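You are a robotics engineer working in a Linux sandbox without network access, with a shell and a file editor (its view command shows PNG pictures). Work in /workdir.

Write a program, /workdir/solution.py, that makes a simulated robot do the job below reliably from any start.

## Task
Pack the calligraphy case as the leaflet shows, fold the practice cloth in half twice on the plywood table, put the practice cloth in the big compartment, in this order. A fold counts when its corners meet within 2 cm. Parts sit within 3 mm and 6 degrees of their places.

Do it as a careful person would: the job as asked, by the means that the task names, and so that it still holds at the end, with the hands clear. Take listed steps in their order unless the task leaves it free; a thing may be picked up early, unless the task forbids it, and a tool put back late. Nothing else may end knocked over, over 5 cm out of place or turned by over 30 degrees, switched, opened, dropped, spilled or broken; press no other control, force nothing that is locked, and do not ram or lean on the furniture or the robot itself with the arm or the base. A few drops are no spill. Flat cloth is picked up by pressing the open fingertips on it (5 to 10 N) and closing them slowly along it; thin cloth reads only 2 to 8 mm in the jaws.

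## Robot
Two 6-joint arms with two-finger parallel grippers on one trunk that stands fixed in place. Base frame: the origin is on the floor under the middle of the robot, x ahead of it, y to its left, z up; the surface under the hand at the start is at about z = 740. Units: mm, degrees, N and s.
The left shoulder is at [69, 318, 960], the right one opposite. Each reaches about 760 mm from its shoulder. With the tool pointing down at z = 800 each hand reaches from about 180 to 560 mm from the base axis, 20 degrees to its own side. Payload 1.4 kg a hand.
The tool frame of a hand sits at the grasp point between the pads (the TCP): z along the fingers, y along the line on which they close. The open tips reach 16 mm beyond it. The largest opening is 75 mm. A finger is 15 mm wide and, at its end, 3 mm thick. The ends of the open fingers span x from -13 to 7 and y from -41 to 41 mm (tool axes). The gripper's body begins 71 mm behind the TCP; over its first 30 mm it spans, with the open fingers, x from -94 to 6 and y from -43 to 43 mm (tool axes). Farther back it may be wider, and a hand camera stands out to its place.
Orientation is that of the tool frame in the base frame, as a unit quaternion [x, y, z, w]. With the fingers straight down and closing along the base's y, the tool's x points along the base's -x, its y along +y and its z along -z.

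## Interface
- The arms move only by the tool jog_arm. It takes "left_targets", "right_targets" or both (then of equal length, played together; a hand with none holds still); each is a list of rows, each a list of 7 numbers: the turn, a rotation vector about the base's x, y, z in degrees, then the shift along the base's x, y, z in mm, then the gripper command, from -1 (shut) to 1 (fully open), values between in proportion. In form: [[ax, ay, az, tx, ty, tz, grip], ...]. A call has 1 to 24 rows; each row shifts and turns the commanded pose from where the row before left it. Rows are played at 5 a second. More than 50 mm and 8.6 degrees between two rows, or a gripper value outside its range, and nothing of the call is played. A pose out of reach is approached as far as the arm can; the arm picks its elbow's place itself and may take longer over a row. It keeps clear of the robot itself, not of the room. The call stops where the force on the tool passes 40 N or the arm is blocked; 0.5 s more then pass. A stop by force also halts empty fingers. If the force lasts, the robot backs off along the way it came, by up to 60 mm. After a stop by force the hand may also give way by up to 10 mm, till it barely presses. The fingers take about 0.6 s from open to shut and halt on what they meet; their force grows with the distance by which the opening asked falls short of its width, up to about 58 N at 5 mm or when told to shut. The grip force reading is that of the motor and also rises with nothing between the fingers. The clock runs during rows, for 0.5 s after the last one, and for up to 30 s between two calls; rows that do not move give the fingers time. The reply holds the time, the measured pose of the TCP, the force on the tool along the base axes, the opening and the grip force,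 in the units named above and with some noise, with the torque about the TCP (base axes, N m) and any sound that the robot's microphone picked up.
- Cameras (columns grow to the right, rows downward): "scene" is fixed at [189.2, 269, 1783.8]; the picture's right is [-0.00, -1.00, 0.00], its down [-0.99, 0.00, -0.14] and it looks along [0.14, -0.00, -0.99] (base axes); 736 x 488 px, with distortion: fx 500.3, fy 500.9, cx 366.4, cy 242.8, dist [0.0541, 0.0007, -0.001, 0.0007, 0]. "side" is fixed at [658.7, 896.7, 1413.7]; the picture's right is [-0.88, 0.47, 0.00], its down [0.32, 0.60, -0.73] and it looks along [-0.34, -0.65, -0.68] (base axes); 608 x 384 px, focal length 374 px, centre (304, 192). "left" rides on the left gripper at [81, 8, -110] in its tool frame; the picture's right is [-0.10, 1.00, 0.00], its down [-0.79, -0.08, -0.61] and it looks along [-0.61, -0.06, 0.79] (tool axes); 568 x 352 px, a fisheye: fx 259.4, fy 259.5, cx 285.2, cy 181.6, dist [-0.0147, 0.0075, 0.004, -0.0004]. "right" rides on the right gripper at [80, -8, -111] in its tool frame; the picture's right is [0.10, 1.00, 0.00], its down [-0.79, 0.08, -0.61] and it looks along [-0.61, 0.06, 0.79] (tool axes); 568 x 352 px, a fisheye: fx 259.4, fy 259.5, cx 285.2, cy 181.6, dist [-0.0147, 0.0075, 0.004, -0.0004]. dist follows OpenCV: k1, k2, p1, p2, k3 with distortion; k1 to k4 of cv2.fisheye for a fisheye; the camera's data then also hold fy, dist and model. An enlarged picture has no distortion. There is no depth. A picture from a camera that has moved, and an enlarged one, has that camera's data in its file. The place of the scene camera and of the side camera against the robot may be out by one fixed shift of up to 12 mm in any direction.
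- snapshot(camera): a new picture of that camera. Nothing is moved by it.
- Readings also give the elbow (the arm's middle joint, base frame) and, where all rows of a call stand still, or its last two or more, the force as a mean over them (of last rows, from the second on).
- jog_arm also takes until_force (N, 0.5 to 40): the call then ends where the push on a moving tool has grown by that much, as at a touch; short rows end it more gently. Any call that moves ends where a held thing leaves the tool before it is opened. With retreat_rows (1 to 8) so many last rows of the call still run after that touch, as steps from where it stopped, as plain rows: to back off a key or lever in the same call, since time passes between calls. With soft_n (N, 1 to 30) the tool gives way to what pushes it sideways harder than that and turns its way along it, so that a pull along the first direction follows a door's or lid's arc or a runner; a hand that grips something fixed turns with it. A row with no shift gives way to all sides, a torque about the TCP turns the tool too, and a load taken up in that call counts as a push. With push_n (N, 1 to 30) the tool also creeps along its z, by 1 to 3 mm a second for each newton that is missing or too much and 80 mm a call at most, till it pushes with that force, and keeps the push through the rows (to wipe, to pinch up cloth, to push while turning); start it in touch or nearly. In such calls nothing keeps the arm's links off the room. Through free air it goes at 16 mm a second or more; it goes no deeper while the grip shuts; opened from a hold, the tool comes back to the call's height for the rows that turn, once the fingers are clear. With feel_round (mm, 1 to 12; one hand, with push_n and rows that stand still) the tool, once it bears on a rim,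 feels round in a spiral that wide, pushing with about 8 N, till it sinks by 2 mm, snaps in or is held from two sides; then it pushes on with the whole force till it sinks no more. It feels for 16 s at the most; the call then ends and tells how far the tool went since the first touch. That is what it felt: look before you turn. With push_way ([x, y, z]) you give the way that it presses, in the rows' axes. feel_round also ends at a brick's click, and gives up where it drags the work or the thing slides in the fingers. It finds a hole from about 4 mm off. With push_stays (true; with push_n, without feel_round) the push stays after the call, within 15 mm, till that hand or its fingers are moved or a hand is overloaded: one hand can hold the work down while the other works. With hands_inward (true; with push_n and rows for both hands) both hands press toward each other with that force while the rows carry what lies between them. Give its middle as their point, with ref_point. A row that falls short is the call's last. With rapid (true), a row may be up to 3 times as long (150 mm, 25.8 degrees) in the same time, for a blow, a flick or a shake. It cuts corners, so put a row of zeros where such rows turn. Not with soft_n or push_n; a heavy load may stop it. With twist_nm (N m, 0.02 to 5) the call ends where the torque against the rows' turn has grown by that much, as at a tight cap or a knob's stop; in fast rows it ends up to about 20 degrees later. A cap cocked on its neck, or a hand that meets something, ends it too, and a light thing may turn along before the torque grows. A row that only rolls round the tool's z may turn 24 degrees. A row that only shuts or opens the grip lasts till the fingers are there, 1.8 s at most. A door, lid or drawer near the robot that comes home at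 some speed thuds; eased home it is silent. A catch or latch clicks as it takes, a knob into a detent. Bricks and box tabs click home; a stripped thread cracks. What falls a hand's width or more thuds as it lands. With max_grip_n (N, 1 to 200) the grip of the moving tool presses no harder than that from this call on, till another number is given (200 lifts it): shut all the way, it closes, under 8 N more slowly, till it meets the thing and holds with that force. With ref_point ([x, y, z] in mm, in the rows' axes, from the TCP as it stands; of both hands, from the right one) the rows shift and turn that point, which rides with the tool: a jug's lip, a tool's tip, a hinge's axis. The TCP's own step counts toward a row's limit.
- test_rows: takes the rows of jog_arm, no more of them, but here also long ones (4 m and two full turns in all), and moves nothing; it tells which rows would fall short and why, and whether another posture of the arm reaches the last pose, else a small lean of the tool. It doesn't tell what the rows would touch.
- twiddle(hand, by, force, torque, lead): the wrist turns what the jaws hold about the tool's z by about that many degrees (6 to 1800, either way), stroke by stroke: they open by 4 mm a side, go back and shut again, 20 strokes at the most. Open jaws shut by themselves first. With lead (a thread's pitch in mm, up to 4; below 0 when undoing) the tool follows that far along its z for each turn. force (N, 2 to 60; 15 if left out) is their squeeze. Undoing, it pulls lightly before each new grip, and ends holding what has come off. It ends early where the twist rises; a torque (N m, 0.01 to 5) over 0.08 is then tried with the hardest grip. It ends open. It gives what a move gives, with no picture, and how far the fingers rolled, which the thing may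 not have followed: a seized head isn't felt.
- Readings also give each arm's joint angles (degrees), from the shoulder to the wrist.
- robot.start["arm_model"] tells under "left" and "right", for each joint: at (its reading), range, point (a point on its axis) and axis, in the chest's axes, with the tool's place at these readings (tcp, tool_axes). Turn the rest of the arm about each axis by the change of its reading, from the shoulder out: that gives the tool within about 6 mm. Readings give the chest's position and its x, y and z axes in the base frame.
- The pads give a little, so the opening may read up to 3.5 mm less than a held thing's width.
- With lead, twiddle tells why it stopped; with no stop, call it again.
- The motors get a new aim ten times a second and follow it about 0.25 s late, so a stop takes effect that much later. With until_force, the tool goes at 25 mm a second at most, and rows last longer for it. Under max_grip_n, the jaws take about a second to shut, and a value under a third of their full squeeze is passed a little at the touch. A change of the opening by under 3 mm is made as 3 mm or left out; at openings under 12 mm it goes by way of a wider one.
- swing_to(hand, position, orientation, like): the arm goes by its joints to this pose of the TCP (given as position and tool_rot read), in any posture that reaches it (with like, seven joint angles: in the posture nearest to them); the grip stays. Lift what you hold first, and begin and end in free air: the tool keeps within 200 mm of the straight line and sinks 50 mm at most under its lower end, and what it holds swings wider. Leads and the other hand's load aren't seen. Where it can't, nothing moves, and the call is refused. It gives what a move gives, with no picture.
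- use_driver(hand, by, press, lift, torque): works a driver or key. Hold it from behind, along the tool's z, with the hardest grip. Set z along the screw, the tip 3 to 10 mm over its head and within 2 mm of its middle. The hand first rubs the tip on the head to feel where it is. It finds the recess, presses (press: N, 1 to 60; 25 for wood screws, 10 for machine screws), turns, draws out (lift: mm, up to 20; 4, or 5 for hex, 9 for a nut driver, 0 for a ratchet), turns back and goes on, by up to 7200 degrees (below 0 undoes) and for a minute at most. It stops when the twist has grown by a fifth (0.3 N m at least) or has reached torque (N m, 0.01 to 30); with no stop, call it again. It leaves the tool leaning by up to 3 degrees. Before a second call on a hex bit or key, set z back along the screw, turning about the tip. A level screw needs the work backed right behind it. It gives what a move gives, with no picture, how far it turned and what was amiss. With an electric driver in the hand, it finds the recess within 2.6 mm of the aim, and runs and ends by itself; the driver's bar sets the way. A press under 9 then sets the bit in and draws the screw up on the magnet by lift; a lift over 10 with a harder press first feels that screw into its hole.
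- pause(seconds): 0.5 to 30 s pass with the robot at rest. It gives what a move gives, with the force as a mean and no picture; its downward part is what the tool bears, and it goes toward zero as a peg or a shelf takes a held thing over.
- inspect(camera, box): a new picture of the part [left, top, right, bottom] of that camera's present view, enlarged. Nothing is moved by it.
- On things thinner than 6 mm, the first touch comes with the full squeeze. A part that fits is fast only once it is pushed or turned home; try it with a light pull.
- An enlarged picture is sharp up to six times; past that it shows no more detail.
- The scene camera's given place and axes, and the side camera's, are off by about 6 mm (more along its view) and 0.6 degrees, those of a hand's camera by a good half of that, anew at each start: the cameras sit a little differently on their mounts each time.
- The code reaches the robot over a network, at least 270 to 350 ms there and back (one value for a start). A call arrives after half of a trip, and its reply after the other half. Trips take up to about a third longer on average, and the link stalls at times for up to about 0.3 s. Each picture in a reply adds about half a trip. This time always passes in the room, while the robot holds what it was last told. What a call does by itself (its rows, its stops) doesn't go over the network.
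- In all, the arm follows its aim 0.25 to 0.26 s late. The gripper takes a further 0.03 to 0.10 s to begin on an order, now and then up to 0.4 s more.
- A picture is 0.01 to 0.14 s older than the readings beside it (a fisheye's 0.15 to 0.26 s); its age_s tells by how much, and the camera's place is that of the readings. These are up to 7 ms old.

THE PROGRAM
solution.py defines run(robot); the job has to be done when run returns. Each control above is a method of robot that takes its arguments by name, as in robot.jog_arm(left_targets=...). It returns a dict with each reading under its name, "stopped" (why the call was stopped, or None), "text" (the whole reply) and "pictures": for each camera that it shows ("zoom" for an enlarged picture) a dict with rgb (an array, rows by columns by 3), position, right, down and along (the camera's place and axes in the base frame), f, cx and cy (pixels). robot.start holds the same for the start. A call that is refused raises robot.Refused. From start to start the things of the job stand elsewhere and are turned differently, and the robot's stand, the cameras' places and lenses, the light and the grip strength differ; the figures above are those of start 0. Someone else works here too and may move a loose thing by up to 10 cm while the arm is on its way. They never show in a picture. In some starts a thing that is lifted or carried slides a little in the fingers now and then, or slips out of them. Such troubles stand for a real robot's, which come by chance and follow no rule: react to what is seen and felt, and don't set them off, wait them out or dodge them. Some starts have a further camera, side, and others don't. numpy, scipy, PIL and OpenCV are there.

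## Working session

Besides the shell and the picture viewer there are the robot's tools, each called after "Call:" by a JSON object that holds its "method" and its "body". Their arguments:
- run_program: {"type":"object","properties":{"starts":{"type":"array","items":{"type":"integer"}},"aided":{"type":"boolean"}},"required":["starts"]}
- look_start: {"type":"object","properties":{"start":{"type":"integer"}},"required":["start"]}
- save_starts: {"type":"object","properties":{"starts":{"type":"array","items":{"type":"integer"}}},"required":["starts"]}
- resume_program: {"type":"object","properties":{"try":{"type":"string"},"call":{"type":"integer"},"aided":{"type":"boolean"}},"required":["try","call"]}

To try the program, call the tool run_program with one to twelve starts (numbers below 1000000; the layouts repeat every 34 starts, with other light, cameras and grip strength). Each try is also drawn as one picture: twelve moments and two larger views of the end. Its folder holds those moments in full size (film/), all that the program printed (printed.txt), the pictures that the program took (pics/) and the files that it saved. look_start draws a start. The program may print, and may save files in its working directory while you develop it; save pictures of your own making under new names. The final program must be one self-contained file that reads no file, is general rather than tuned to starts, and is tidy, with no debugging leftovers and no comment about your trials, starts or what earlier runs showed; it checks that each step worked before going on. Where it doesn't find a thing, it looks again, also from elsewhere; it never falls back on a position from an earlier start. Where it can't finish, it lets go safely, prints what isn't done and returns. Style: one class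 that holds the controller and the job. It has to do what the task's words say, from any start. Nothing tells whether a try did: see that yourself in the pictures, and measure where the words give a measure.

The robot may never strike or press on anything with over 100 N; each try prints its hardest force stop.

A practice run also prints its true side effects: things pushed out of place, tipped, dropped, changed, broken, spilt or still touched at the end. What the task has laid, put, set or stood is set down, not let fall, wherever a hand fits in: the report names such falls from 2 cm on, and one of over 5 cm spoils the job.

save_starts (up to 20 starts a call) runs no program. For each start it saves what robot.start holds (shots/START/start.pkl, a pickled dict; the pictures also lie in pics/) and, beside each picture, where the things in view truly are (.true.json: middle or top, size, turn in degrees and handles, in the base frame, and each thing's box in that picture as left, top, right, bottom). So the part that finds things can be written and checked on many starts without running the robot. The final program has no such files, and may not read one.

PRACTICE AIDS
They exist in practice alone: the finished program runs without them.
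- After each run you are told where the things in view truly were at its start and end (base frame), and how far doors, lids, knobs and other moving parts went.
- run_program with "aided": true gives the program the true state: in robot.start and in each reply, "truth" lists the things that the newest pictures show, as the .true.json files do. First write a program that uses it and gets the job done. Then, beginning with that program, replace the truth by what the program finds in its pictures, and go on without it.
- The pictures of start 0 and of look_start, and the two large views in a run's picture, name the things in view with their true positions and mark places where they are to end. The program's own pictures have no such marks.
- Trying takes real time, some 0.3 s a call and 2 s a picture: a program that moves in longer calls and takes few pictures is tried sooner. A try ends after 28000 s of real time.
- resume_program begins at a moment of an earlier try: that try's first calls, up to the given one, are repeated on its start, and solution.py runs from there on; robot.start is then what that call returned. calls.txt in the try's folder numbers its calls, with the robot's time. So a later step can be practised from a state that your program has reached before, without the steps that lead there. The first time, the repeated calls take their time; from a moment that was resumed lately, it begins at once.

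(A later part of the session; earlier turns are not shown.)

```bash
cd /workdir && cat src/70_cloth.py
```

```text
    # ------------------------------------------------------------------------- planning the cloth

    def keep_out(self):
        return np.maximum(self.obstacles(), widened(height_field([self.trunk]), 12))

    def postures(self, hand, tips, spin, field, last, gap):
        """The best tool poses that have the fingertips at a frame, with their costs and angles.

        Where the hand takes hold, open by gap, it has no last angles and does not roll.
        """
        tilt, roll = grid(np.arange(-45, 46, 5), [0] if last is None else np.arange(-60, 61, 5))
        T = tips @ turn(Y, roll) @ fingertips(spin, tilt)
        margin = np.minimum(self.reach_margin(hand, T), self.reach_margin(hand, lift(12) @ T))
        cost = (tilt / (10 if last is None else 20)) ** 2 + (roll / 12) ** 2 + np.maximum(0, 9 - margin)
        if last is not None:
            cost += ((tilt - last[0]) / 12) ** 2 + ((roll - last[1]) / 20) ** 2
        best = np.flatnonzero(margin > 2.5)
        best = best[cost[best].argsort()[:80]]
        points, keep_off = hand_points(0, gap + 8 if last is None else 26)
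        room = (headroom(field, apply(T[best], points)) - keep_off)[:, points[:, 2] < -12].min(1, initial=99)
        cost, best = (cost[best] + np.maximum(0, 6 - room))[room > 0], best[room > 0]
        return Record(poses=T[best], costs=cost, angles=np.c_[tilt, roll][best])

    def solo(self, hand, frames, field, spins=(90, -90), angles=None):
        """The cheapest way for a hand to hold a crease through its frames; without angles, to scoop it first."""
        best = Record(cost=np.inf)
        for spin in spins:
            plan, last = Record(cost=0, hand=hand, frames=frames, path=[]), angles
            for frame in frames:
                options = self.postures(hand, frame, spin, field, last, SCOOP_GAP)
                plan.cost += options.costs.min(initial=np.inf)
                if plan.cost >= best.cost:
                    break
                last = options.angles[options.costs.argmin()]
                plan.path.append(options.poses[options.costs.argmin()])
            best = min(best, plan, key=lambda plan: plan.cost)
        return best

    def duet(self, frames, field):
        """The cheapest way for both hands to pinch a crease and hold it through its frames."""
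        best = Record(cost=np.inf)
        for spins in ((90, 90), (90, -90)):
            plan, last = Record(cost=0, frames=frames, paths={hand: [] for hand in SIDE}), [None, None]
            for frame in frames:
                left, right = both = [
                    self.postures(hand, frame @ shift((0, SIDE[hand] * SPAN / 2, 0)), spin, field, angles, PINCH_GAP)
                    for hand, spin, angles in zip(SIDE, spins, last)]
                room = clearance(left.poses, right.poses)
                costs = np.where(room > 8, left.costs[:, None] + right.costs + np.maximum(0, 35 - room) / 2, np.inf)
                plan.cost += costs.min(initial=np.inf)
                if plan.cost >= best.cost:
                    break
                chosen = np.unravel_index(costs.argmin(), costs.shape)
                last = [options.angles[k] for options, k in zip(both, chosen)]
                for hand, options, k in zip(SIDE, both, chosen):
                    plan.paths[hand].append(options.poses[k])
            best = min(best, plan, key=lambda plan: plan.cost)
        return best

    def lies_free(self, spine, field):
        """Whether the once folded cloth would lie on bare table with its spine there."""
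        points = apply(spine, np.c_[(*grid(np.linspace(-10, 185, 16), np.linspace(-150, 150, 20)), np.full(320, 3.0))])
        table = np.float32(self.table)
        return (headroom(field, points).min() > 0
                and all(cv2.pointPolygonTest(table, tuple(point[:2]), False) > 0 for point in points))

    def plan_folds(self, cloth):
        """Choose the place for the folds, and the hands' ways through both of them."""
        hold, field, case = crease_between(*cloth.corners.mean(0)), self.keep_out(), self.case.pose
        options = []
        for x, y in zip(*grid(np.arange(250, 440, 20), (345, 365, 385))):
            spine = shift((x, case[Y, 3] + y, TABLE + 1))
            if self.lies_free(spine @ shift((-15, 0, 0)), field):
                frames = np.array([*hoisting(hold, laying(spine)[0]), *laying(spine)])
                flip = self.solo('left', turning_over(spine, *self.variant), field, [90], (0, 0))
                hems = apply(laying(spine)[0], [(0, -140, 0), (0, 140, 0)]) + (35, 0, -165)
                cost = (2 * flip.cost + ((x + 70 - case[X, 3]) / 40) ** 2 + (385 - y) / 20
                        + np.maximum(0, -headroom(field, hems)).max() / 4)
                options.append(Record(cost=cost + self.duet(frames[[0, -8, -1]], field).cost,
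                                      flip=flip, spine=spine, frames=frames))
        for option in sorted(options, key=lambda option: option.cost):
            plan = self.duet(option.frames, field)
            if np.isfinite(plan.cost + option.cost):
                plan.flip, plan.spine = option.flip.path, option.spine
                return plan
        raise RuntimeError('the arms cannot both reach the cloth')

    # --------------------------------------------------------------------------- handling the cloth

    def find_cloth(self, near, yaw=0):
        """Measure the cloth from above, with the arms out of the way."""
        for hand in SIDE:
            self.park(hand, 50)
        inside = near[1] < apply(self.case.pose, (0, 188, 0))[1]
        blanked = [self.leaflet, *self.bodies(self.case if inside else None)]
        return cloth_shape(cloth_outline(self.scene_view(near, 700), near, self.table, blanked), yaw)

    def apart(self, poses, height):
        """The hands' poses that much higher, and as much farther from each other."""
        away = unit((origin(poses['left'] - poses['right'])) * (1, 1, 0))
        return {hand: self.raised(hand, shift(SIDE[hand] * height / 2 * away) @ T, height)
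                for hand, T in poses.items()}

    def rise(self, height, pace=6):
        self.move({hand: lift(height) @ self.tool(hand) for hand in SIDE}, pace)

    def pressing(self, hand, count, force=10):
        """Commands, one a row, that bring a hand at rest to press down with its fingertips."""
        arm = self.arms[hand]
        lever, lead = levers(hand, arm.q, 16 * UP), backward(hand, arm.command) - arm.q
        wanted = (np.where(lever > 0, *LEADS) * np.minimum(np.abs(lever) / 60, 1)
                  - np.degrees(force * lever / 1000 / STIFFNESS))
        rows = np.arange(count)
        leads = lead + np.outer(np.minimum((rows + 1) / 3, 1), wanted - lead)
        return lift(0.3 * (rows % 2)) @ forward(hand, arm.q + leads)

    def rub(self, gap):
        """Bring the fingers of both hands slowly to a gap while their tips press down."""
        gaps = {hand: arm.gap for hand, arm in self.arms.items()}
        done = np.r_[0, 0, 0, np.linspace(0, 1, 2 + int(max(abs(now - gap) for now in gaps.values()) / 6))]
        self.send({hand: self.pressing(hand, len(done)) for hand in SIDE},
                  {hand: np.clip((now + (gap - now) * done) / 37.5 - 1, -1, 1) for hand, now in gaps.items()})

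    def set_gaps(self, gap, rows):
        """Open or shut both hands over so many rows, with the arms at rest."""
        for _ in range(3):
            if self.send({hand: np.repeat(arm.command[None], rows + 1, 0) for hand, arm in self.arms.items()},
                         {hand: np.interp(np.arange(rows + 1), (-1, rows - 1), (arm.grip, gap / 37.5 - 1))
                          for hand, arm in self.arms.items()}):
                return

    def print_under(self, hand, crease, lines, gathers=(0,)):
        """How the cloth's middle lies to a hand's fingertips, with the step that would lead there."""
        view, tool = self.hand_view(hand), self.tool(hand)
        tip = apply(tool, 16 * UP) - 5.6 * abs(tool[2, 0]) * UP
        frame = shift(tip - origin(crease)) @ crease @ turn(Z, 90 + 90 * SIDE[hand])
        found = print_offset(view, frame, lines, gathers)
        found.step = shift(found.offset * frame[:3, X])
        return found

    def straddle(self, crease, poses):
        """Press both hands' open fingertips down about the cloth's middle line, and give their poses."""
        for attempt in range(4):
            self.move({hand: [lift(14) @ T, lift(8) @ T] for hand, T in poses.items()}, 6)
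            self.move(poses, 4)
            self.send({hand: self.pressing(hand, 4) for hand in SIDE})
            found = {hand: self.print_under(hand, crease, (0, 79)) for hand in SIDE}
            if max(abs(middle.offset) for middle in found.values()) <= 2.5 or attempt == 3:
                return poses
            self.rise(10)
            poses = {hand: found[hand].step @ T for hand, T in poses.items()}

    def pinch(self, plan):
        """Pinch up an even pleat along the cloth's middle with both hands. False if that fails.

        The fingers stop pressing before they shut, or the pleat would snap through and draw in cloth.
        """
        crease, poses = plan.frames[0], {hand: path[0] for hand, path in plan.paths.items()}
        for hand, T in self.apart(poses, 80).items():
            self.travel(hand, T, PINCH_GAP)
            self.look(hand)
        self.move({hand: [self.raised(hand, T, 40), lift(20) @ T] for hand, T in poses.items()}, 10, learn=True)
        for attempt in range(3):
            poses = self.straddle(crease, poses)
            self.rub(21)
            self.rise(1.5, 4)
            self.set_gaps(0, 1)
            pleats = [self.print_under(hand, crease, (79, 158), np.arange(10, 50)) for hand in SIDE]
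            if all(abs(pleat.offset) < 5 and 18 < pleat.gather < 29 for pleat in pleats) and attempt >= self.forced:
                self.move({hand: [lift(2) @ self.tool(hand), lift(25) @ poses[hand]] for hand in SIDE}, 8)
                return True
            self.set_gaps(21, 2)
            self.rub(75)
            self.rise(12)
            self.set_gaps(PINCH_GAP, 2)
        return False

    def let_go(self, hands):
        """Open the fingers and draw them back from the cloth."""
        self.move({hand: lift(5) @ self.tool(hand) for hand in hands}, 6)
        for hand in hands:
            self.set_gap(hand, 20, 3)
        back = {hand: lift(6) @ self.tool(hand) @ lift(-28) for hand in hands}
        clear = self.apart(back, 70) if len(hands) > 1 else {hand: self.raised(hand, T, 70) for hand, T in back.items()}
        self.move({hand: [back[hand], clear[hand]] for hand in hands}, 12)

    def scoop(self, plan, gap=SCOOP_GAP, rows=2, skim=-0.5):
        """Take a crease by its faces, one finger under it and one over it."""
        hand, way = plan.hand, unit(plan.frames[0][:3, X] * (1, 1, 0))
        T = skimming(plan.path[0], gap, skim)
        over, high, low, near, close = (shift(up * UP - back * way) @ T
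                                        for back, up in ((40, 0), (36, 25), (30, 12), (26, 5), (16, 1)))
        self.travel(hand, self.raised(hand, over, 70), gap)
        self.look(hand)
        self.move({hand: [high, low, near]}, 10, learn=True)
        self.move({hand: [close, T]}, 5)
        self.set_gap(hand, 0, rows)
        return self.arms[hand].gap

    def fold(self, cloth):
        plan = self.plan_folds(cloth)
        self.pinch(plan)
        self.move({hand: path[2:-7] for hand, path in plan.paths.items()}, 18)
        self.note(self.robot.pause(seconds=1.5))
        self.move({hand: path[-7:] for hand, path in plan.paths.items()}, 8)
        self.let_go(['right'])
        self.park('right', 30)
        self.flip(plan)
        self.move({'left': plan.flip[-1]}, 5)
        self.let_go(['left'])
        return self.find_cloth(apply(plan.spine, (70, -70, 0)))

    def turn_round(self, quarter, angle, goal):
        """Press the left fingertips on the folded cloth, turn it by an angle and slide it to a place."""
        steps = np.linspace(0, 1, 13)
        middle = origin(quarter.frame)
        places = shift(middle + np.outer(np.minimum(2 * steps, 1), goal - middle) + 3 * UP)
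        paths = [places @ turn(Z, spin + angle * steps) @ fingertips(0, 0) for spin in self.spins]
        path = max(paths, key=lambda path: min(self.reach_margin('left', path).min(), 8))
        self.travel('left', self.raised('left', path[0], 60), 75)
        self.look('left')
        self.move({'left': [lift(25) @ path[0], lift(8) @ path[0]]}, 10)
        self.move({'left': path[0]}, 3, press=self.force)
        self.move({'left': path[1:]}, self.pace, press=self.force)
        self.move({'left': [lift(height) @ self.tool('left') for height in (10, 50)]}, 10)
        return self.find_cloth(goal)

    def stow(self, quarter):
        crease = crease_between(*near_side(quarter, quarter.frame @ turn(Z, 90), (-40, 40)))
        plan = self.solo('right', towing(crease, self.case.pose), self.keep_out())
        self.scoop(plan)
        self.move({'right': [lift(2) @ self.tool('right'), *plan.path[1:]]}, 8)
        self.let_go(['right'])
        return self.find_cloth(apply(self.case.pose, (0, 95, 0)))
```

```bash
cd /workdir && cat src/10_geometry.py src/40_control.py
```

```text
"""Pack the calligraphy case, fold the practice cloth twice and lay it in the big compartment.

The scene camera defines the world, with the table top at z = TABLE. Each arm is calibrated
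against that world from what its own camera sees, and stays so through a Kalman filter. Things are
measured by fitting the edges of their solid models to the pictures. The left hand brings each part
to the big compartment, where the right hand takes it over and seats it. Both hands fold the cloth.

Units are mm, degrees and N. Poses are 4 x 4 matrices; most helpers also take stacks of them.
"""
from contextlib import suppress
from types import SimpleNamespace as Record

import cv2
import numpy as np
from scipy.ndimage import gaussian_filter1d
from scipy.spatial import ConvexHull
from scipy.spatial.transform import Rotation

cv2.setNumThreads(1)

X, Y, Z = 0, 1, 2
TABLE = 740.0
UP = np.array([0.0, 0.0, 1.0])


# ---------------------------------------------------------------------------------------- geometry

def norm(v):
    return np.linalg.norm(v, axis=-1)


def unit(v):
    return v / np.maximum(norm(v), 1e-9)[..., None]


def turn(axis, angle):
    a = np.radians(np.asarray(angle, float))
    T = np.broadcast_to(np.eye(4), a.shape + (4, 4)).copy()
    i, j = (axis + 1) % 3, (axis + 2) % 3
    T[..., i, i] = T[..., j, j] = np.cos(a)
    T[..., j, i], T[..., i, j] = np.sin(a), -np.sin(a)
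    return T


def shift(p):
    p = np.asarray(p, float)
    T = np.broadcast_to(np.eye(4), p.shape[:-1] + (4, 4)).copy()
    T[..., :3, 3] = p
    return T


def lift(height):
    return shift(np.multiply.outer(height, UP))


def origin(T):
    return T[..., :3, 3]


def inverse(T):
    out = np.broadcast_to(np.eye(4), T.shape).copy()
    out[..., :3, :3] = np.swapaxes(T[..., :3, :3], -1, -2)
    out[..., :3, 3] = -np.einsum('...ji,...j->...i', T[..., :3, :3], origin(T))
    return out


def apply(T, points):
    """One point or an array of points, carried by one pose or by each of a stack."""
    points = np.asarray(points, float)
    offset = origin(T) if points.ndim == 1 else origin(T)[..., None, :]
    return points @ np.swapaxes(T[..., :3, :3], -1, -2) + offset


def twist(v):
    """The pose of a rotation vector followed by a shift."""
    T = shift(v[3:])
    T[:3, :3] = Rotation.from_rotvec(v[:3], degrees=True).as_matrix()
    return T


def untwist(T):
    turned = Rotation.from_matrix(T[..., :3, :3]).as_rotvec(degrees=True)
    return np.concatenate([turned, origin(T)], -1)


def heading(v):
    return np.degrees(np.arctan2(v[..., 1], v[..., 0]))


def angle_between(a, b):
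    return np.degrees(np.arccos(np.clip((unit(a) * unit(b)).sum(-1), -1, 1)))


def grid(*axes):
    """All combinations of the given values, one array for each argument."""
    return [a.ravel() for a in np.meshgrid(*axes, indexing='ij')]


# -------------------------------------------------------------------------------------- kinematics

SIDE = {'left': 1, 'right': -1}
DOWN = turn(Y, 180)
JOINT_AXES = (Z, Y, Y, Y, X, Z)
LINKS = ((20, 0, 0), (0, 0, 264), (245, 0, 60), (0, 0, -74), (0, 0, 0))
WRIST = np.array([-44.0, 0.0, -166.3])
JOINT_LOW = np.array([-135.0, -84, -64, -173, -82, -113])
JOINT_HIGH = np.array([135.0, 113, 81, -7, 82, 113])
PARKED = np.array([75.0, 10, 0, -12, 0, 0])

# How far a command must lead a joint to move it against its friction, backward and forward, and
# the stiffness of the joints in N m a radian.
LEADS = np.array([[-0.35, -1.27, -0.9, -0.72, -0.72, -0.7], [0.35, 0.93, 0.66, 0.72, 0.72, 0.7]])
STIFFNESS = np.array([80.0, 80, 80, 10, 10, 10])

# An arm's errors, six numbers each: joint offsets, their local part, bending under the hand's
# weight, backlash, the place of the shoulder and the place of the tool.
OFFSET, LOCAL, BEND, LASH, BASE, TOOL = (slice(k, k + 6) for k in range(0, 36, 6))
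ERROR_MEAN = np.r_[np.zeros(12), 0, 0, 0, 0.65, 0.65, 0, -0.18, -0.1, -0.03, -0.2, -0.2, -0.45,
                   np.zeros(12)]
ERROR_SPREAD = np.r_[1, 1.5, 1.5, 2.5, 2, 2, 0.08, 0.1, 0.1, 0.2, 0.2, 0.25,
                     0, 0.05, 0.05, 0.25, 0.3, 0, 0.04, 0.05, 0.05, 0.1, 0.1, 0.2,
                     0.7, 0.9, 0.3, 9, 6, 5, 0.4, 0.4, 0.4, 2, 2, 4]


def shoulder(hand):
    return np.array([60.0, 300.0 * SIDE[hand], 960.0])


def chain(hand, q):
    """The frames of the six joints and of the tool."""
    frames = [shift(shoulder(hand)) @ turn(Z, q[..., 0])]
    for j, link in enumerate(LINKS, 1):
        frames.append(frames[-1] @ shift(link) @ turn(JOINT_AXES[j], q[..., j]))
    return frames + [frames[-1] @ DOWN @ shift(-WRIST)]


def forward(hand, q):
    return chain(hand, q)[-1]


def backward(hand, T):
    """The joint angles of a tool pose, with the elbow up; NaN out of reach."""
    wrist = apply(T, WRIST) - shoulder(hand)
    azimuth = heading(wrist)
    M = turn(Z, -azimuth) @ T @ DOWN
    sway = np.arcsin(np.clip(-M[..., 1, 2], -1, 1))
    pitch = np.arctan2(M[..., 0, 2], M[..., 2, 2])
    roll = np.arctan2(M[..., 1, 0], M[..., 1, 1])
    out = norm(wrist[..., :2]) - 20 + 74 * np.sin(pitch)
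    up = wrist[..., 2] + 74 * np.cos(pitch)
    upper, fore, span = 264.0, np.hypot(245, 60), np.hypot(out, up)
    with np.errstate(invalid='ignore'):
        rise = np.arccos((upper ** 2 + span ** 2 - fore ** 2) / (2 * upper * span))
        bend = np.arccos((upper ** 2 + fore ** 2 - span ** 2) / (2 * upper * fore))
    q1 = np.pi / 2 - np.arctan2(up, out) - rise
    q2 = np.pi / 2 + np.arctan2(60, 245) - bend
    return np.degrees(np.stack([np.radians(azimuth), q1, q2, pitch - q1 - q2, sway, roll], -1))


def levers(hand, q, point):
    """How far a point in tool axes rises for a radian of each joint."""
    frames = chain(hand, q)
    point = apply(frames[-1], point)
    return np.stack([np.cross(F[..., :3, axis], point - origin(F))[..., 2]
                     for F, axis in zip(frames, JOINT_AXES)], -1)


def joint_errors(hand, q, errors):
    """What the links' true angles differ from the readings by, backlash aside."""
    return errors[OFFSET] + errors[LOCAL] - errors[BEND] * levers(hand, q, WRIST + 75 * UP) / 100


def stand(hand, errors):
    return shift(shoulder(hand)) @ twist(errors[BASE]) @ shift(-shoulder(hand))


def true_pose(hand, links, errors):
    """Where the tool truly is at these true angles of the links."""
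    return stand(hand, errors) @ forward(hand, links) @ twist(errors[TOOL])


def true_links(hand, T, errors):
    return backward(hand, inverse(stand(hand, errors)) @ T @ inverse(twist(errors[TOOL])))


def hand_pose(position, yaw=0, tilt=0):
    """The tool turned by yaw from closing along y, its fingers tilted away from its camera."""
    return shift(position) @ turn(Z, yaw) @ turn(Y, -np.asarray(tilt, float)) @ DOWN


class Job:
    """The controller of the robot and the job that it does."""

    def __init__(self, robot):
        self.robot = robot
        self.random = np.random.default_rng(0)
        self.arms = {hand: self.new_arm(hand) for hand in SIDE}
        self.overhead = Record(pose=camera_pose(robot.start['pictures']['scene']))
        self.whites = {}
        self.case, self.board, self.rails, self.leaflet = (
            Record(shape=shape, pose=None) for shape in (CASE, BOARD, RAILS, LEAFLET))
        self.trunk = Record(shape=TRUNK, pose=np.eye(4))
        self.table = None
        self.parts = make_parts()

    # ---------------------------------------------------------------------------------------- arms

    def new_arm(self, hand):
        start = self.robot.start
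        pose = self.read_pose(start, hand)
        mount = inverse(pose) @ camera_pose(start['pictures'][hand])
        return Record(command=pose, q=backward(hand, pose), slack=np.zeros(6), grip=1.0,
                      gap=start[hand + '_finger_gap'], errors=ERROR_MEAN.copy(),
                      doubt=np.diag(ERROR_SPREAD ** 2), leads=LEADS.copy(), given_mount=mount,
                      mount=mount, held=None, hold=None, astray=False)

    @staticmethod
    def read_pose(reply, hand):
        T = shift(reply[hand + '_position'])
        T[:3, :3] = Rotation.from_quat(reply[hand + '_tool_rot']).as_matrix()
        return T

    def links(self, hand, errors=None):
        """The true angles of an arm's links."""
        arm = self.arms[hand]
        errors = arm.errors if errors is None else errors
        return arm.q + joint_errors(hand, arm.q, errors) + errors[LASH] * arm.slack

    def tool(self, hand):
        return true_pose(hand, self.links(hand), self.arms[hand].errors)

    def readings_for(self, hand, links):
        errors = self.arms[hand].errors
        return links - joint_errors(hand, links - joint_errors(hand, links, errors), errors)

    def reach_margin(self, hand, T):
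        """Degrees left to the nearest joint limit at these tool poses; negative out of reach."""
        errors = self.arms[hand].errors
        q = true_links(hand, T, errors) - errors[OFFSET]
        return np.nan_to_num(np.minimum(q - JOINT_LOW, JOINT_HIGH - q).min(-1), nan=-90.0)

    def note(self, reply):
        """Take over the readings of a reply. The local calibration fades with the way gone."""
        for hand, arm in self.arms.items():
            q = backward(hand, self.read_pose(reply, hand))
            gone = q - arm.q
            arm.q, arm.gap = q, reply[hand + '_finger_gap']
            kept = np.ones(36)
            kept[LOCAL] = np.exp(-norm(gone) / 50 - min(norm(gone), 1) / 12)
            arm.errors = arm.errors * kept
            arm.doubt = arm.doubt * np.outer(kept, kept) + np.diag((1 - kept ** 2) * ERROR_SPREAD ** 2)
        return reply

    def swing(self, hand, T):
        """Go through free air to a pose as it is read; this also fixes the commanded pose."""
        arm = self.arms[hand]
        before = arm.q
        self.note(self.robot.swing_to(hand=hand, position=origin(T).tolist(),
                                      orientation=Rotation.from_matrix(T[:3, :3]).as_quat().tolist()))
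        arm.command, arm.astray = T, False
        arm.slack = np.clip(arm.slack + (arm.q - before) / 0.25, -1, 1)

    @staticmethod
    def rows(start, poses, grip):
        before = np.concatenate([start[None], poses[:-1]])
        return np.c_[untwist(poses @ inverse(before))[:, :3], origin(poses) - origin(before),
                     np.broadcast_to(grip, len(poses))]

    def send(self, commands, grips=None, **options):
        """Play commanded poses, a row each, for one hand or both. False if they fell short.

        A stop makes the measured poses the commanded ones, for both arms.
        """
        rows = {hand: self.rows(self.arms[hand].command, poses, (grips or {}).get(hand, self.arms[hand].grip))
                for hand, poses in commands.items()}
        count = len(next(iter(commands.values())))
        for part in np.array_split(np.arange(count), -(-count // 24)):
            reply = self.note(self.robot.jog_arm(
                **{hand + '_targets': rows[hand][part].tolist() for hand in rows}, **options))
            short = 'out of reach' in reply['text']
            for hand, arm in self.arms.items():
                if hand in rows:
                    arm.command, arm.grip = commands[hand][part[-1]], float(rows[hand][part[-1], 6])
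                    arm.astray |= short or 'push_n' in options
                if reply['stopped'] or short and hand in rows:
                    arm.command = forward(hand, arm.q)
            if reply['stopped'] or short:
                return False
        return True

    def allowed(self, hand, T):
        """Whether the robot would let the tool go to a pose; it keeps well clear of its own body."""
        arm = self.arms[hand]
        aim = self.readings_for(hand, true_links(hand, shift((-4, 0, 0)) @ T, arm.errors))
        if np.isnan(aim).any():
            return True
        poses = forward(hand, np.linspace(backward(hand, arm.command), aim, 7)[1:])
        reply = self.robot.test_rows(**{hand + '_targets': self.rows(arm.command, poses, arm.grip).tolist()})
        return "robot's body" not in reply['text']

    def move(self, paths, pace=30.0, grips=None, learn=False, press=0.0):
        """Take one hand or both through true tool poses, by at most pace mm a row.

        Each joint's command leads it by its friction and by what the load makes it sag, so that it
        arrives where it should. Slow moves through free air can teach the leads.
        """
        ways, counts = {}, 1
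        for hand, path in paths.items():
            way = true_links(hand, np.reshape(path, (-1, 4, 4)), self.arms[hand].errors)
            if self.reach_margin(hand, np.reshape(path, (-1, 4, 4))).min() < -2.5:
                raise RuntimeError(f'a pose is out of the {hand} arm\'s reach')
            ways[hand] = way = np.vstack([self.links(hand), way])
            poses = forward(hand, way)
            steps = untwist(inverse(poses[:-1]) @ poses[1:])
            need = np.max([norm(steps[:, 3:]), 5 * norm(steps[:, :3]),
                           4 * np.abs(np.diff(way, axis=0)).max(1)], 0)
            counts = np.maximum(counts, np.ceil(need / pace).astype(int))
        aims = {}
        for hand, way in ways.items():
            arm = self.arms[hand]
            links = np.vstack([np.linspace(a, b, n + 1)[1:] for a, b, n in zip(way, way[1:], counts)])
            sense, offsets = np.zeros(6), []
            for leg in np.diff(way, axis=0):
                sense = np.where(np.abs(leg) > 0.04, np.sign(leg), sense)
                arm.slack = np.where(sense == 0, arm.slack, sense)
                lead = (arm.leads[0] * (1 - sense) + arm.leads[1] * (1 + sense)) / 2
                offsets.append(lead - arm.errors[LASH] * arm.slack)
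            aim = self.readings_for(hand, links) + np.repeat(offsets, counts, 0)
            if arm.held:
                torque = arm.held.mass * 9.81 * levers(hand, links, origin(arm.hold)) / 1000
                aim += np.degrees(torque / STIFFNESS)
            aim -= np.degrees(press * levers(hand, links, 16 * UP) / 1000 / STIFFNESS)
            aim = np.clip(aim, JOINT_LOW + 0.3, JOINT_HIGH - 0.3)
            aims[hand] = np.vstack([backward(hand, arm.command), aim, aim[-1]])
        done = self.send(self.within_row_limits(aims), grips)
        for hand, way in ways.items():
            leg, short = way[-1] - way[-2], np.clip(way[-1] - self.links(hand), -0.6, 0.6)
            if done and learn:
                leads = self.arms[hand].leads + 0.35 * short * np.array([leg < -0.3, leg > 0.3])
                self.arms[hand].leads = LEADS * np.clip(leads / LEADS, 0.5, 1.7)
        return done

    @staticmethod
    def within_row_limits(aims):
        """Commanded poses along joint angles, with every step that is too long for a row halved."""
        while True:
            poses = {hand: forward(hand, q) for hand, q in aims.items()}
            steps = np.array([untwist(inverse(T[:-1]) @ T[1:]) for T in poses.values()])
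            long = np.flatnonzero(((norm(steps[..., :3]) > 8.4) | (norm(steps[..., 3:]) > 49)).any(0))
            if not len(long):
                return {hand: T[1:] for hand, T in poses.items()}
            aims = {hand: np.insert(q, long + 1, (q[long] + q[long + 1]) / 2, 0)
                    for hand, q in aims.items()}

    def set_gap(self, hand, gap, rows=1, **options):
        """Open or shut the fingers to a gap, over so many rows, with the arm at rest."""
        arm = self.arms[hand]
        grips = np.linspace(arm.grip, np.clip(gap / 37.5 - 1, -1, 1), rows + 1)[1:]
        return self.send({hand: np.repeat(arm.command[None], rows, 0)}, {hand: grips}, **options)

    def bodies(self, but=None):
        """The things whose places are known."""
        things = [self.case, self.board, self.rails, *self.parts]
        return [thing for thing in things if thing.pose is not None and thing is not but]

    def obstacles(self, but=None):
        return widened(height_field([*self.bodies(but), self.leaflet, self.trunk]), 2)

    def raised(self, hand, T, height):
        """The pose that much higher, and tilted or drawn inward where the arm needs that."""
        bearing = turn(Z, heading(origin(T) - shoulder(hand)))
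        lean, inward = grid(np.arange(-30, 61, 2), (0, 0.3, 0.6))
        poses = (shift(origin(T)) @ bearing @ shift(height * np.c_[-inward, 0 * lean, 1 + 0 * lean])
                 @ turn(Y, -lean) @ inverse(bearing) @ shift(-origin(T)) @ T)
        cost = np.abs(lean) + 60 * inward - 100 * np.minimum(self.reach_margin(hand, poses), 2.5)
        return poses[cost.argmin()]

    def route(self, hand, T):
        """The lowest and straightest way to a pose that keeps the hand and its load clear."""
        arm, here = self.arms[hand], self.tool(hand)
        field = self.obstacles(arm.held)
        points = hand_points(arm.gap, 75 - arm.gap)[0]
        if arm.held:
            points = np.vstack([points, apply(arm.hold, arm.held.skin[:300])])
        best = (-np.inf, None)
        for rise, inward in sorted(zip(*grid(np.arange(0, 200, 10), (0, 50, 100, 150))), key=sum):
            level = min(here[2, 3], T[2, 3]) + rise
            path = [self.raised(hand, E, level - E[2, 3]) if level > E[2, 3] else E for E in (here, T)]
            if inward:
                middle = true_pose(hand, true_links(hand, np.array(path), arm.errors).mean(0), arm.errors)
                path.insert(1, shift(inward * unit((shoulder(hand) - origin(middle)) * (1, 1, 0))) @ middle)
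            if self.reach_margin(hand, np.array(path)).min() > -2:
                links = true_links(hand, np.array(path), arm.errors)
                way = np.linspace(links[:-1], links[1:], 24).reshape(-1, 6)
                room = headroom(field, apply(true_pose(hand, way, arm.errors), points)).min()
                if room > best[0] + 3 or room > 16:
                    best = room, path
                if room > 16:
                    break
        return [*(best[1] or []), T]

    def travel(self, hand, T, gap=None):
        """Go to a pose through free air. If the command has gone astray, fix it on arrival."""
        arm = self.arms[hand]
        grips = None if gap is None else {hand: min(gap / 37.5 - 1, 1)}
        done = self.move({hand: self.route(hand, T)}, 24 if arm.held else 36, grips)
        if done and (arm.astray or norm(origin(self.tool(hand) - T)) > 9):
            with suppress(self.robot.Refused):
                self.swing(hand, forward(hand, arm.q))
        return done

    def park(self, hand, bearing=PARKED[0]):
        """Take an arm out of the way, to its own side."""
        q = np.r_[SIDE[hand] * bearing, PARKED[1:]]
        arm = self.arms[hand]
        if np.abs(arm.q - q)[1:4].max() > 8 or SIDE[hand] * arm.q[0] < bearing - 8:
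            self.travel(hand, true_pose(hand, q, arm.errors))

    # ------------------------------------------------------------------------------------- cameras

    def white(self, camera, picture):
        if camera not in self.whites:
            self.whites[camera] = white_point(picture['rgb'])
        return self.whites[camera]

    def scene_view(self, centre=None, width=None):
        """A picture from above: all of it, or enlarged so that it spans width mm about a point."""
        if centre is None:
            picture = self.robot.snapshot(camera='scene')['pictures']['scene']
            return make_view(picture, self.overhead, white=self.white('scene', picture))
        lens = self.robot.start['pictures']['scene']
        size = np.array(lens['rgb'].shape[1::-1], float)
        seen = apply(inverse(self.overhead.pose), centre)
        box = size * np.clip(width * lens['f'] / seen[2] / size[0], 1 / 6, 1)
        corner = np.clip(pixels(lens, seen) - box / 2, 0, size - box)
        reply = self.robot.inspect(camera='scene', box=np.r_[corner, corner + box].astype(int).tolist())
        picture = reply['pictures']['zoom']
        given = inverse(camera_pose(lens)) @ camera_pose(picture)
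        return make_view(picture, self.overhead, given, self.whites['scene'])

    def hand_view(self, hand):
        """A picture from a hand at rest, on a carrier that stands for the tool."""
        arm = self.arms[hand]
        for _ in range(4):
            picture = self.robot.snapshot(camera=hand)['pictures'][hand]
            pose = camera_pose(picture) @ inverse(arm.given_mount)
            crept = norm(origin(pose) - origin(forward(hand, arm.q)))
            arm.q = backward(hand, pose)
            if crept < 1.0:
                break
        return make_view(picture, Record(pose=self.tool(hand)), arm.mount, self.white(hand, picture),
                         [gripper_blocker(arm.gap)])

    def tool_doubt(self, hand):
        """How the tool's pose varies with the arm's errors, and the covariance that results."""
        arm = self.arms[hand]
        back = inverse(self.tool(hand))
        varied = [true_pose(hand, self.links(hand, e), e) for e in arm.errors + 0.01 * np.eye(36)]
        slope = untwist(back @ np.array(varied)).T / 0.01
        return slope, slope @ arm.doubt @ slope.T + np.diag([0.02] * 3 + [0.05] * 3) ** 2

    def localise(self, hand, view, landmarks, others=()):
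        """Find the tool's pose from the landmarks in its picture and calibrate the arm with it."""
        arm, tool = self.arms[hand], view.carrier
        slope, doubt = self.tool_doubt(hand)
        expected, best = tool.pose, None
        spread = np.sqrt(np.diag(doubt))
        blur = view.picture['f'] * (np.radians(spread[:3].max()) + spread[3:].max() / 250)
        span = float(np.clip(2 * blur, 4, 30))
        for attempt in range(16 if span > 10 else 4):
            scatter = self.random.multivariate_normal(np.zeros(6), doubt) * min(attempt, 2) * 0.6
            tool.pose = expected @ twist(scatter)
            if span > 10 or attempt:
                u, v = np.degrees(best_slide(view, landmarks, max(span, 10), others) / view.picture['f'])
                tool.pose = tool.pose @ view.mount @ twist([v, -u, 0, 0, 0, 0]) @ inverse(view.mount)
            reaches = [r for r in (10, 7, 5) if r < span or attempt] + [4, 3, 2]
            fit = align([view], landmarks, [unknown(tool, doubt, expected)], reaches, others, 6)
            fit.met, fit.pose = fit.share @ fit.count / max(fit.count.sum(), 1), tool.pose
            if best is None or fit.met > best.met:
                best = fit
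            if best.met > 0.75:
                break
        found = best.met > 0.6 and best.count.sum() > 40
        if found:
            gain = arm.doubt @ slope.T
            weight = best.information @ np.linalg.inv(np.eye(6) + doubt @ best.information)
            arm.errors = arm.errors + gain @ np.linalg.solve(doubt, untwist(inverse(expected) @ best.pose))
            left = arm.doubt - gain @ weight @ gain.T
            arm.doubt = (left + left.T) / 2
        tool.pose = self.tool(hand)
        return found

    def find_mount(self, hand, picture):
        """Fit the camera's place on the hand to the outline of the fingers."""
        arm = self.arms[hand]
        fingers = Record(shape=finger_outline(arm.gap), pose=np.eye(4))
        camera = Record(pose=None)
        view, best = make_view(picture, camera), (0, arm.mount)
        for depth in (0, 3, -3):
            camera.pose = arm.given_mount @ lift(depth)
            slide = best_slide(view, [fingers], 16, spacing=3) * 115 / picture['f']
            camera.pose = camera.pose @ shift([*-slide, 0])
            prior = unknown(camera, [0.3] * 3 + [3] * 3, arm.given_mount)
            fit = align([view], [fingers], [prior], [6, 4, 3, 2, 2], spacing=2)
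            best = max(best, (fit.share[0], camera.pose), key=lambda pair: pair[0])
        arm.mount = best[1]
        return best[0]

    # --------------------------------------------------------------------------- case, board, arms

    def find_furniture(self):
        """Locate the case and the board; their known sizes also set the scene camera right."""
        flat = [1e-3, 1e-3, 3, 20, 20, 1e-3]
        given = self.overhead.pose
        for _ in range(3):
            whole = self.scene_view()
            self.case.pose = find_slab(whole, 240, 366, 24, lambda rgb: tints(rgb)[..., 0])
            self.board.pose = find_slab(whole, 330, 240, BOARD_TOP, lambda rgb: tints(rgb) @ (-1, 1, 0))
            bodies = [self.case, self.board]
            unknowns = [unknown(body, flat) for body in bodies]
            unknowns.append(unknown(self.overhead, [0.5, 0.5, 0.4, 4, 4, 8], given))
            align([whole], bodies, unknowns, [4, 3, 2, 2], spacing=3)
            views = [self.scene_view(origin(body.pose), 600) for body in bodies]
            fit = align(views, bodies, unknowns, [4, 3, 2, 2], spacing=3)
            if fit.share.min() > 0.55:
                self.rails.pose = self.board.pose
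                self.leaflet.pose = find_leaflet(whole, self.case)
                self.table = find_table(whole, bodies)
                return whole
        raise RuntimeError('the case or the parts board was not found')

    def landmarks(self):
        return [self.case, self.board]

    def gaze(self, hand, target, height, swivel=0.0, tilt=10.0):
        """A tool pose at a height over the table, with the camera looking toward the target."""
        yaw = heading(target - shoulder(hand))
        for back in range(0, 400, 20):
            place = apply(turn(Z, yaw), (-back, 0, 0)) + (*target[:2], TABLE + height)
            T = hand_pose(place, yaw + swivel, tilt)
            if self.reach_margin(hand, T) > 4:
                break
        return T

    def calibrate(self, hand):
        """Show the case to an arm's camera from several poses, then the board to the left one."""
        side, case, board = SIDE[hand], self.case.pose, self.board.pose
        stops = [(apply(case, (-40, 60 * side, 0)), 190, 0, 10),
                 (apply(case, (-60, 40 + 90 * side, 0)), 140, 40 * side, 25),
                 (apply(case, (-30, 70 + 130 * side, 0)), 130, -30 * side, 0)]
        if hand == 'left':
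            stops += [(apply(board, (-30, -60, 0)), 190, 0, 10), (apply(board, (0, 0, 0)), 160, 40, 25)]
        found = 0
        for number, stop in enumerate(stops):
            self.swing(hand, self.gaze(hand, *stop))
            self.note(self.robot.pause(seconds=1.0))
            view = self.hand_view(hand)
            if not number:
                self.find_mount(hand, view.picture)
                view.mount = self.arms[hand].mount
            found += self.localise(hand, view, self.landmarks(), self.bodies())
        if found < 2:
            raise RuntimeError(f'the {hand} camera does not recognise the case')
```

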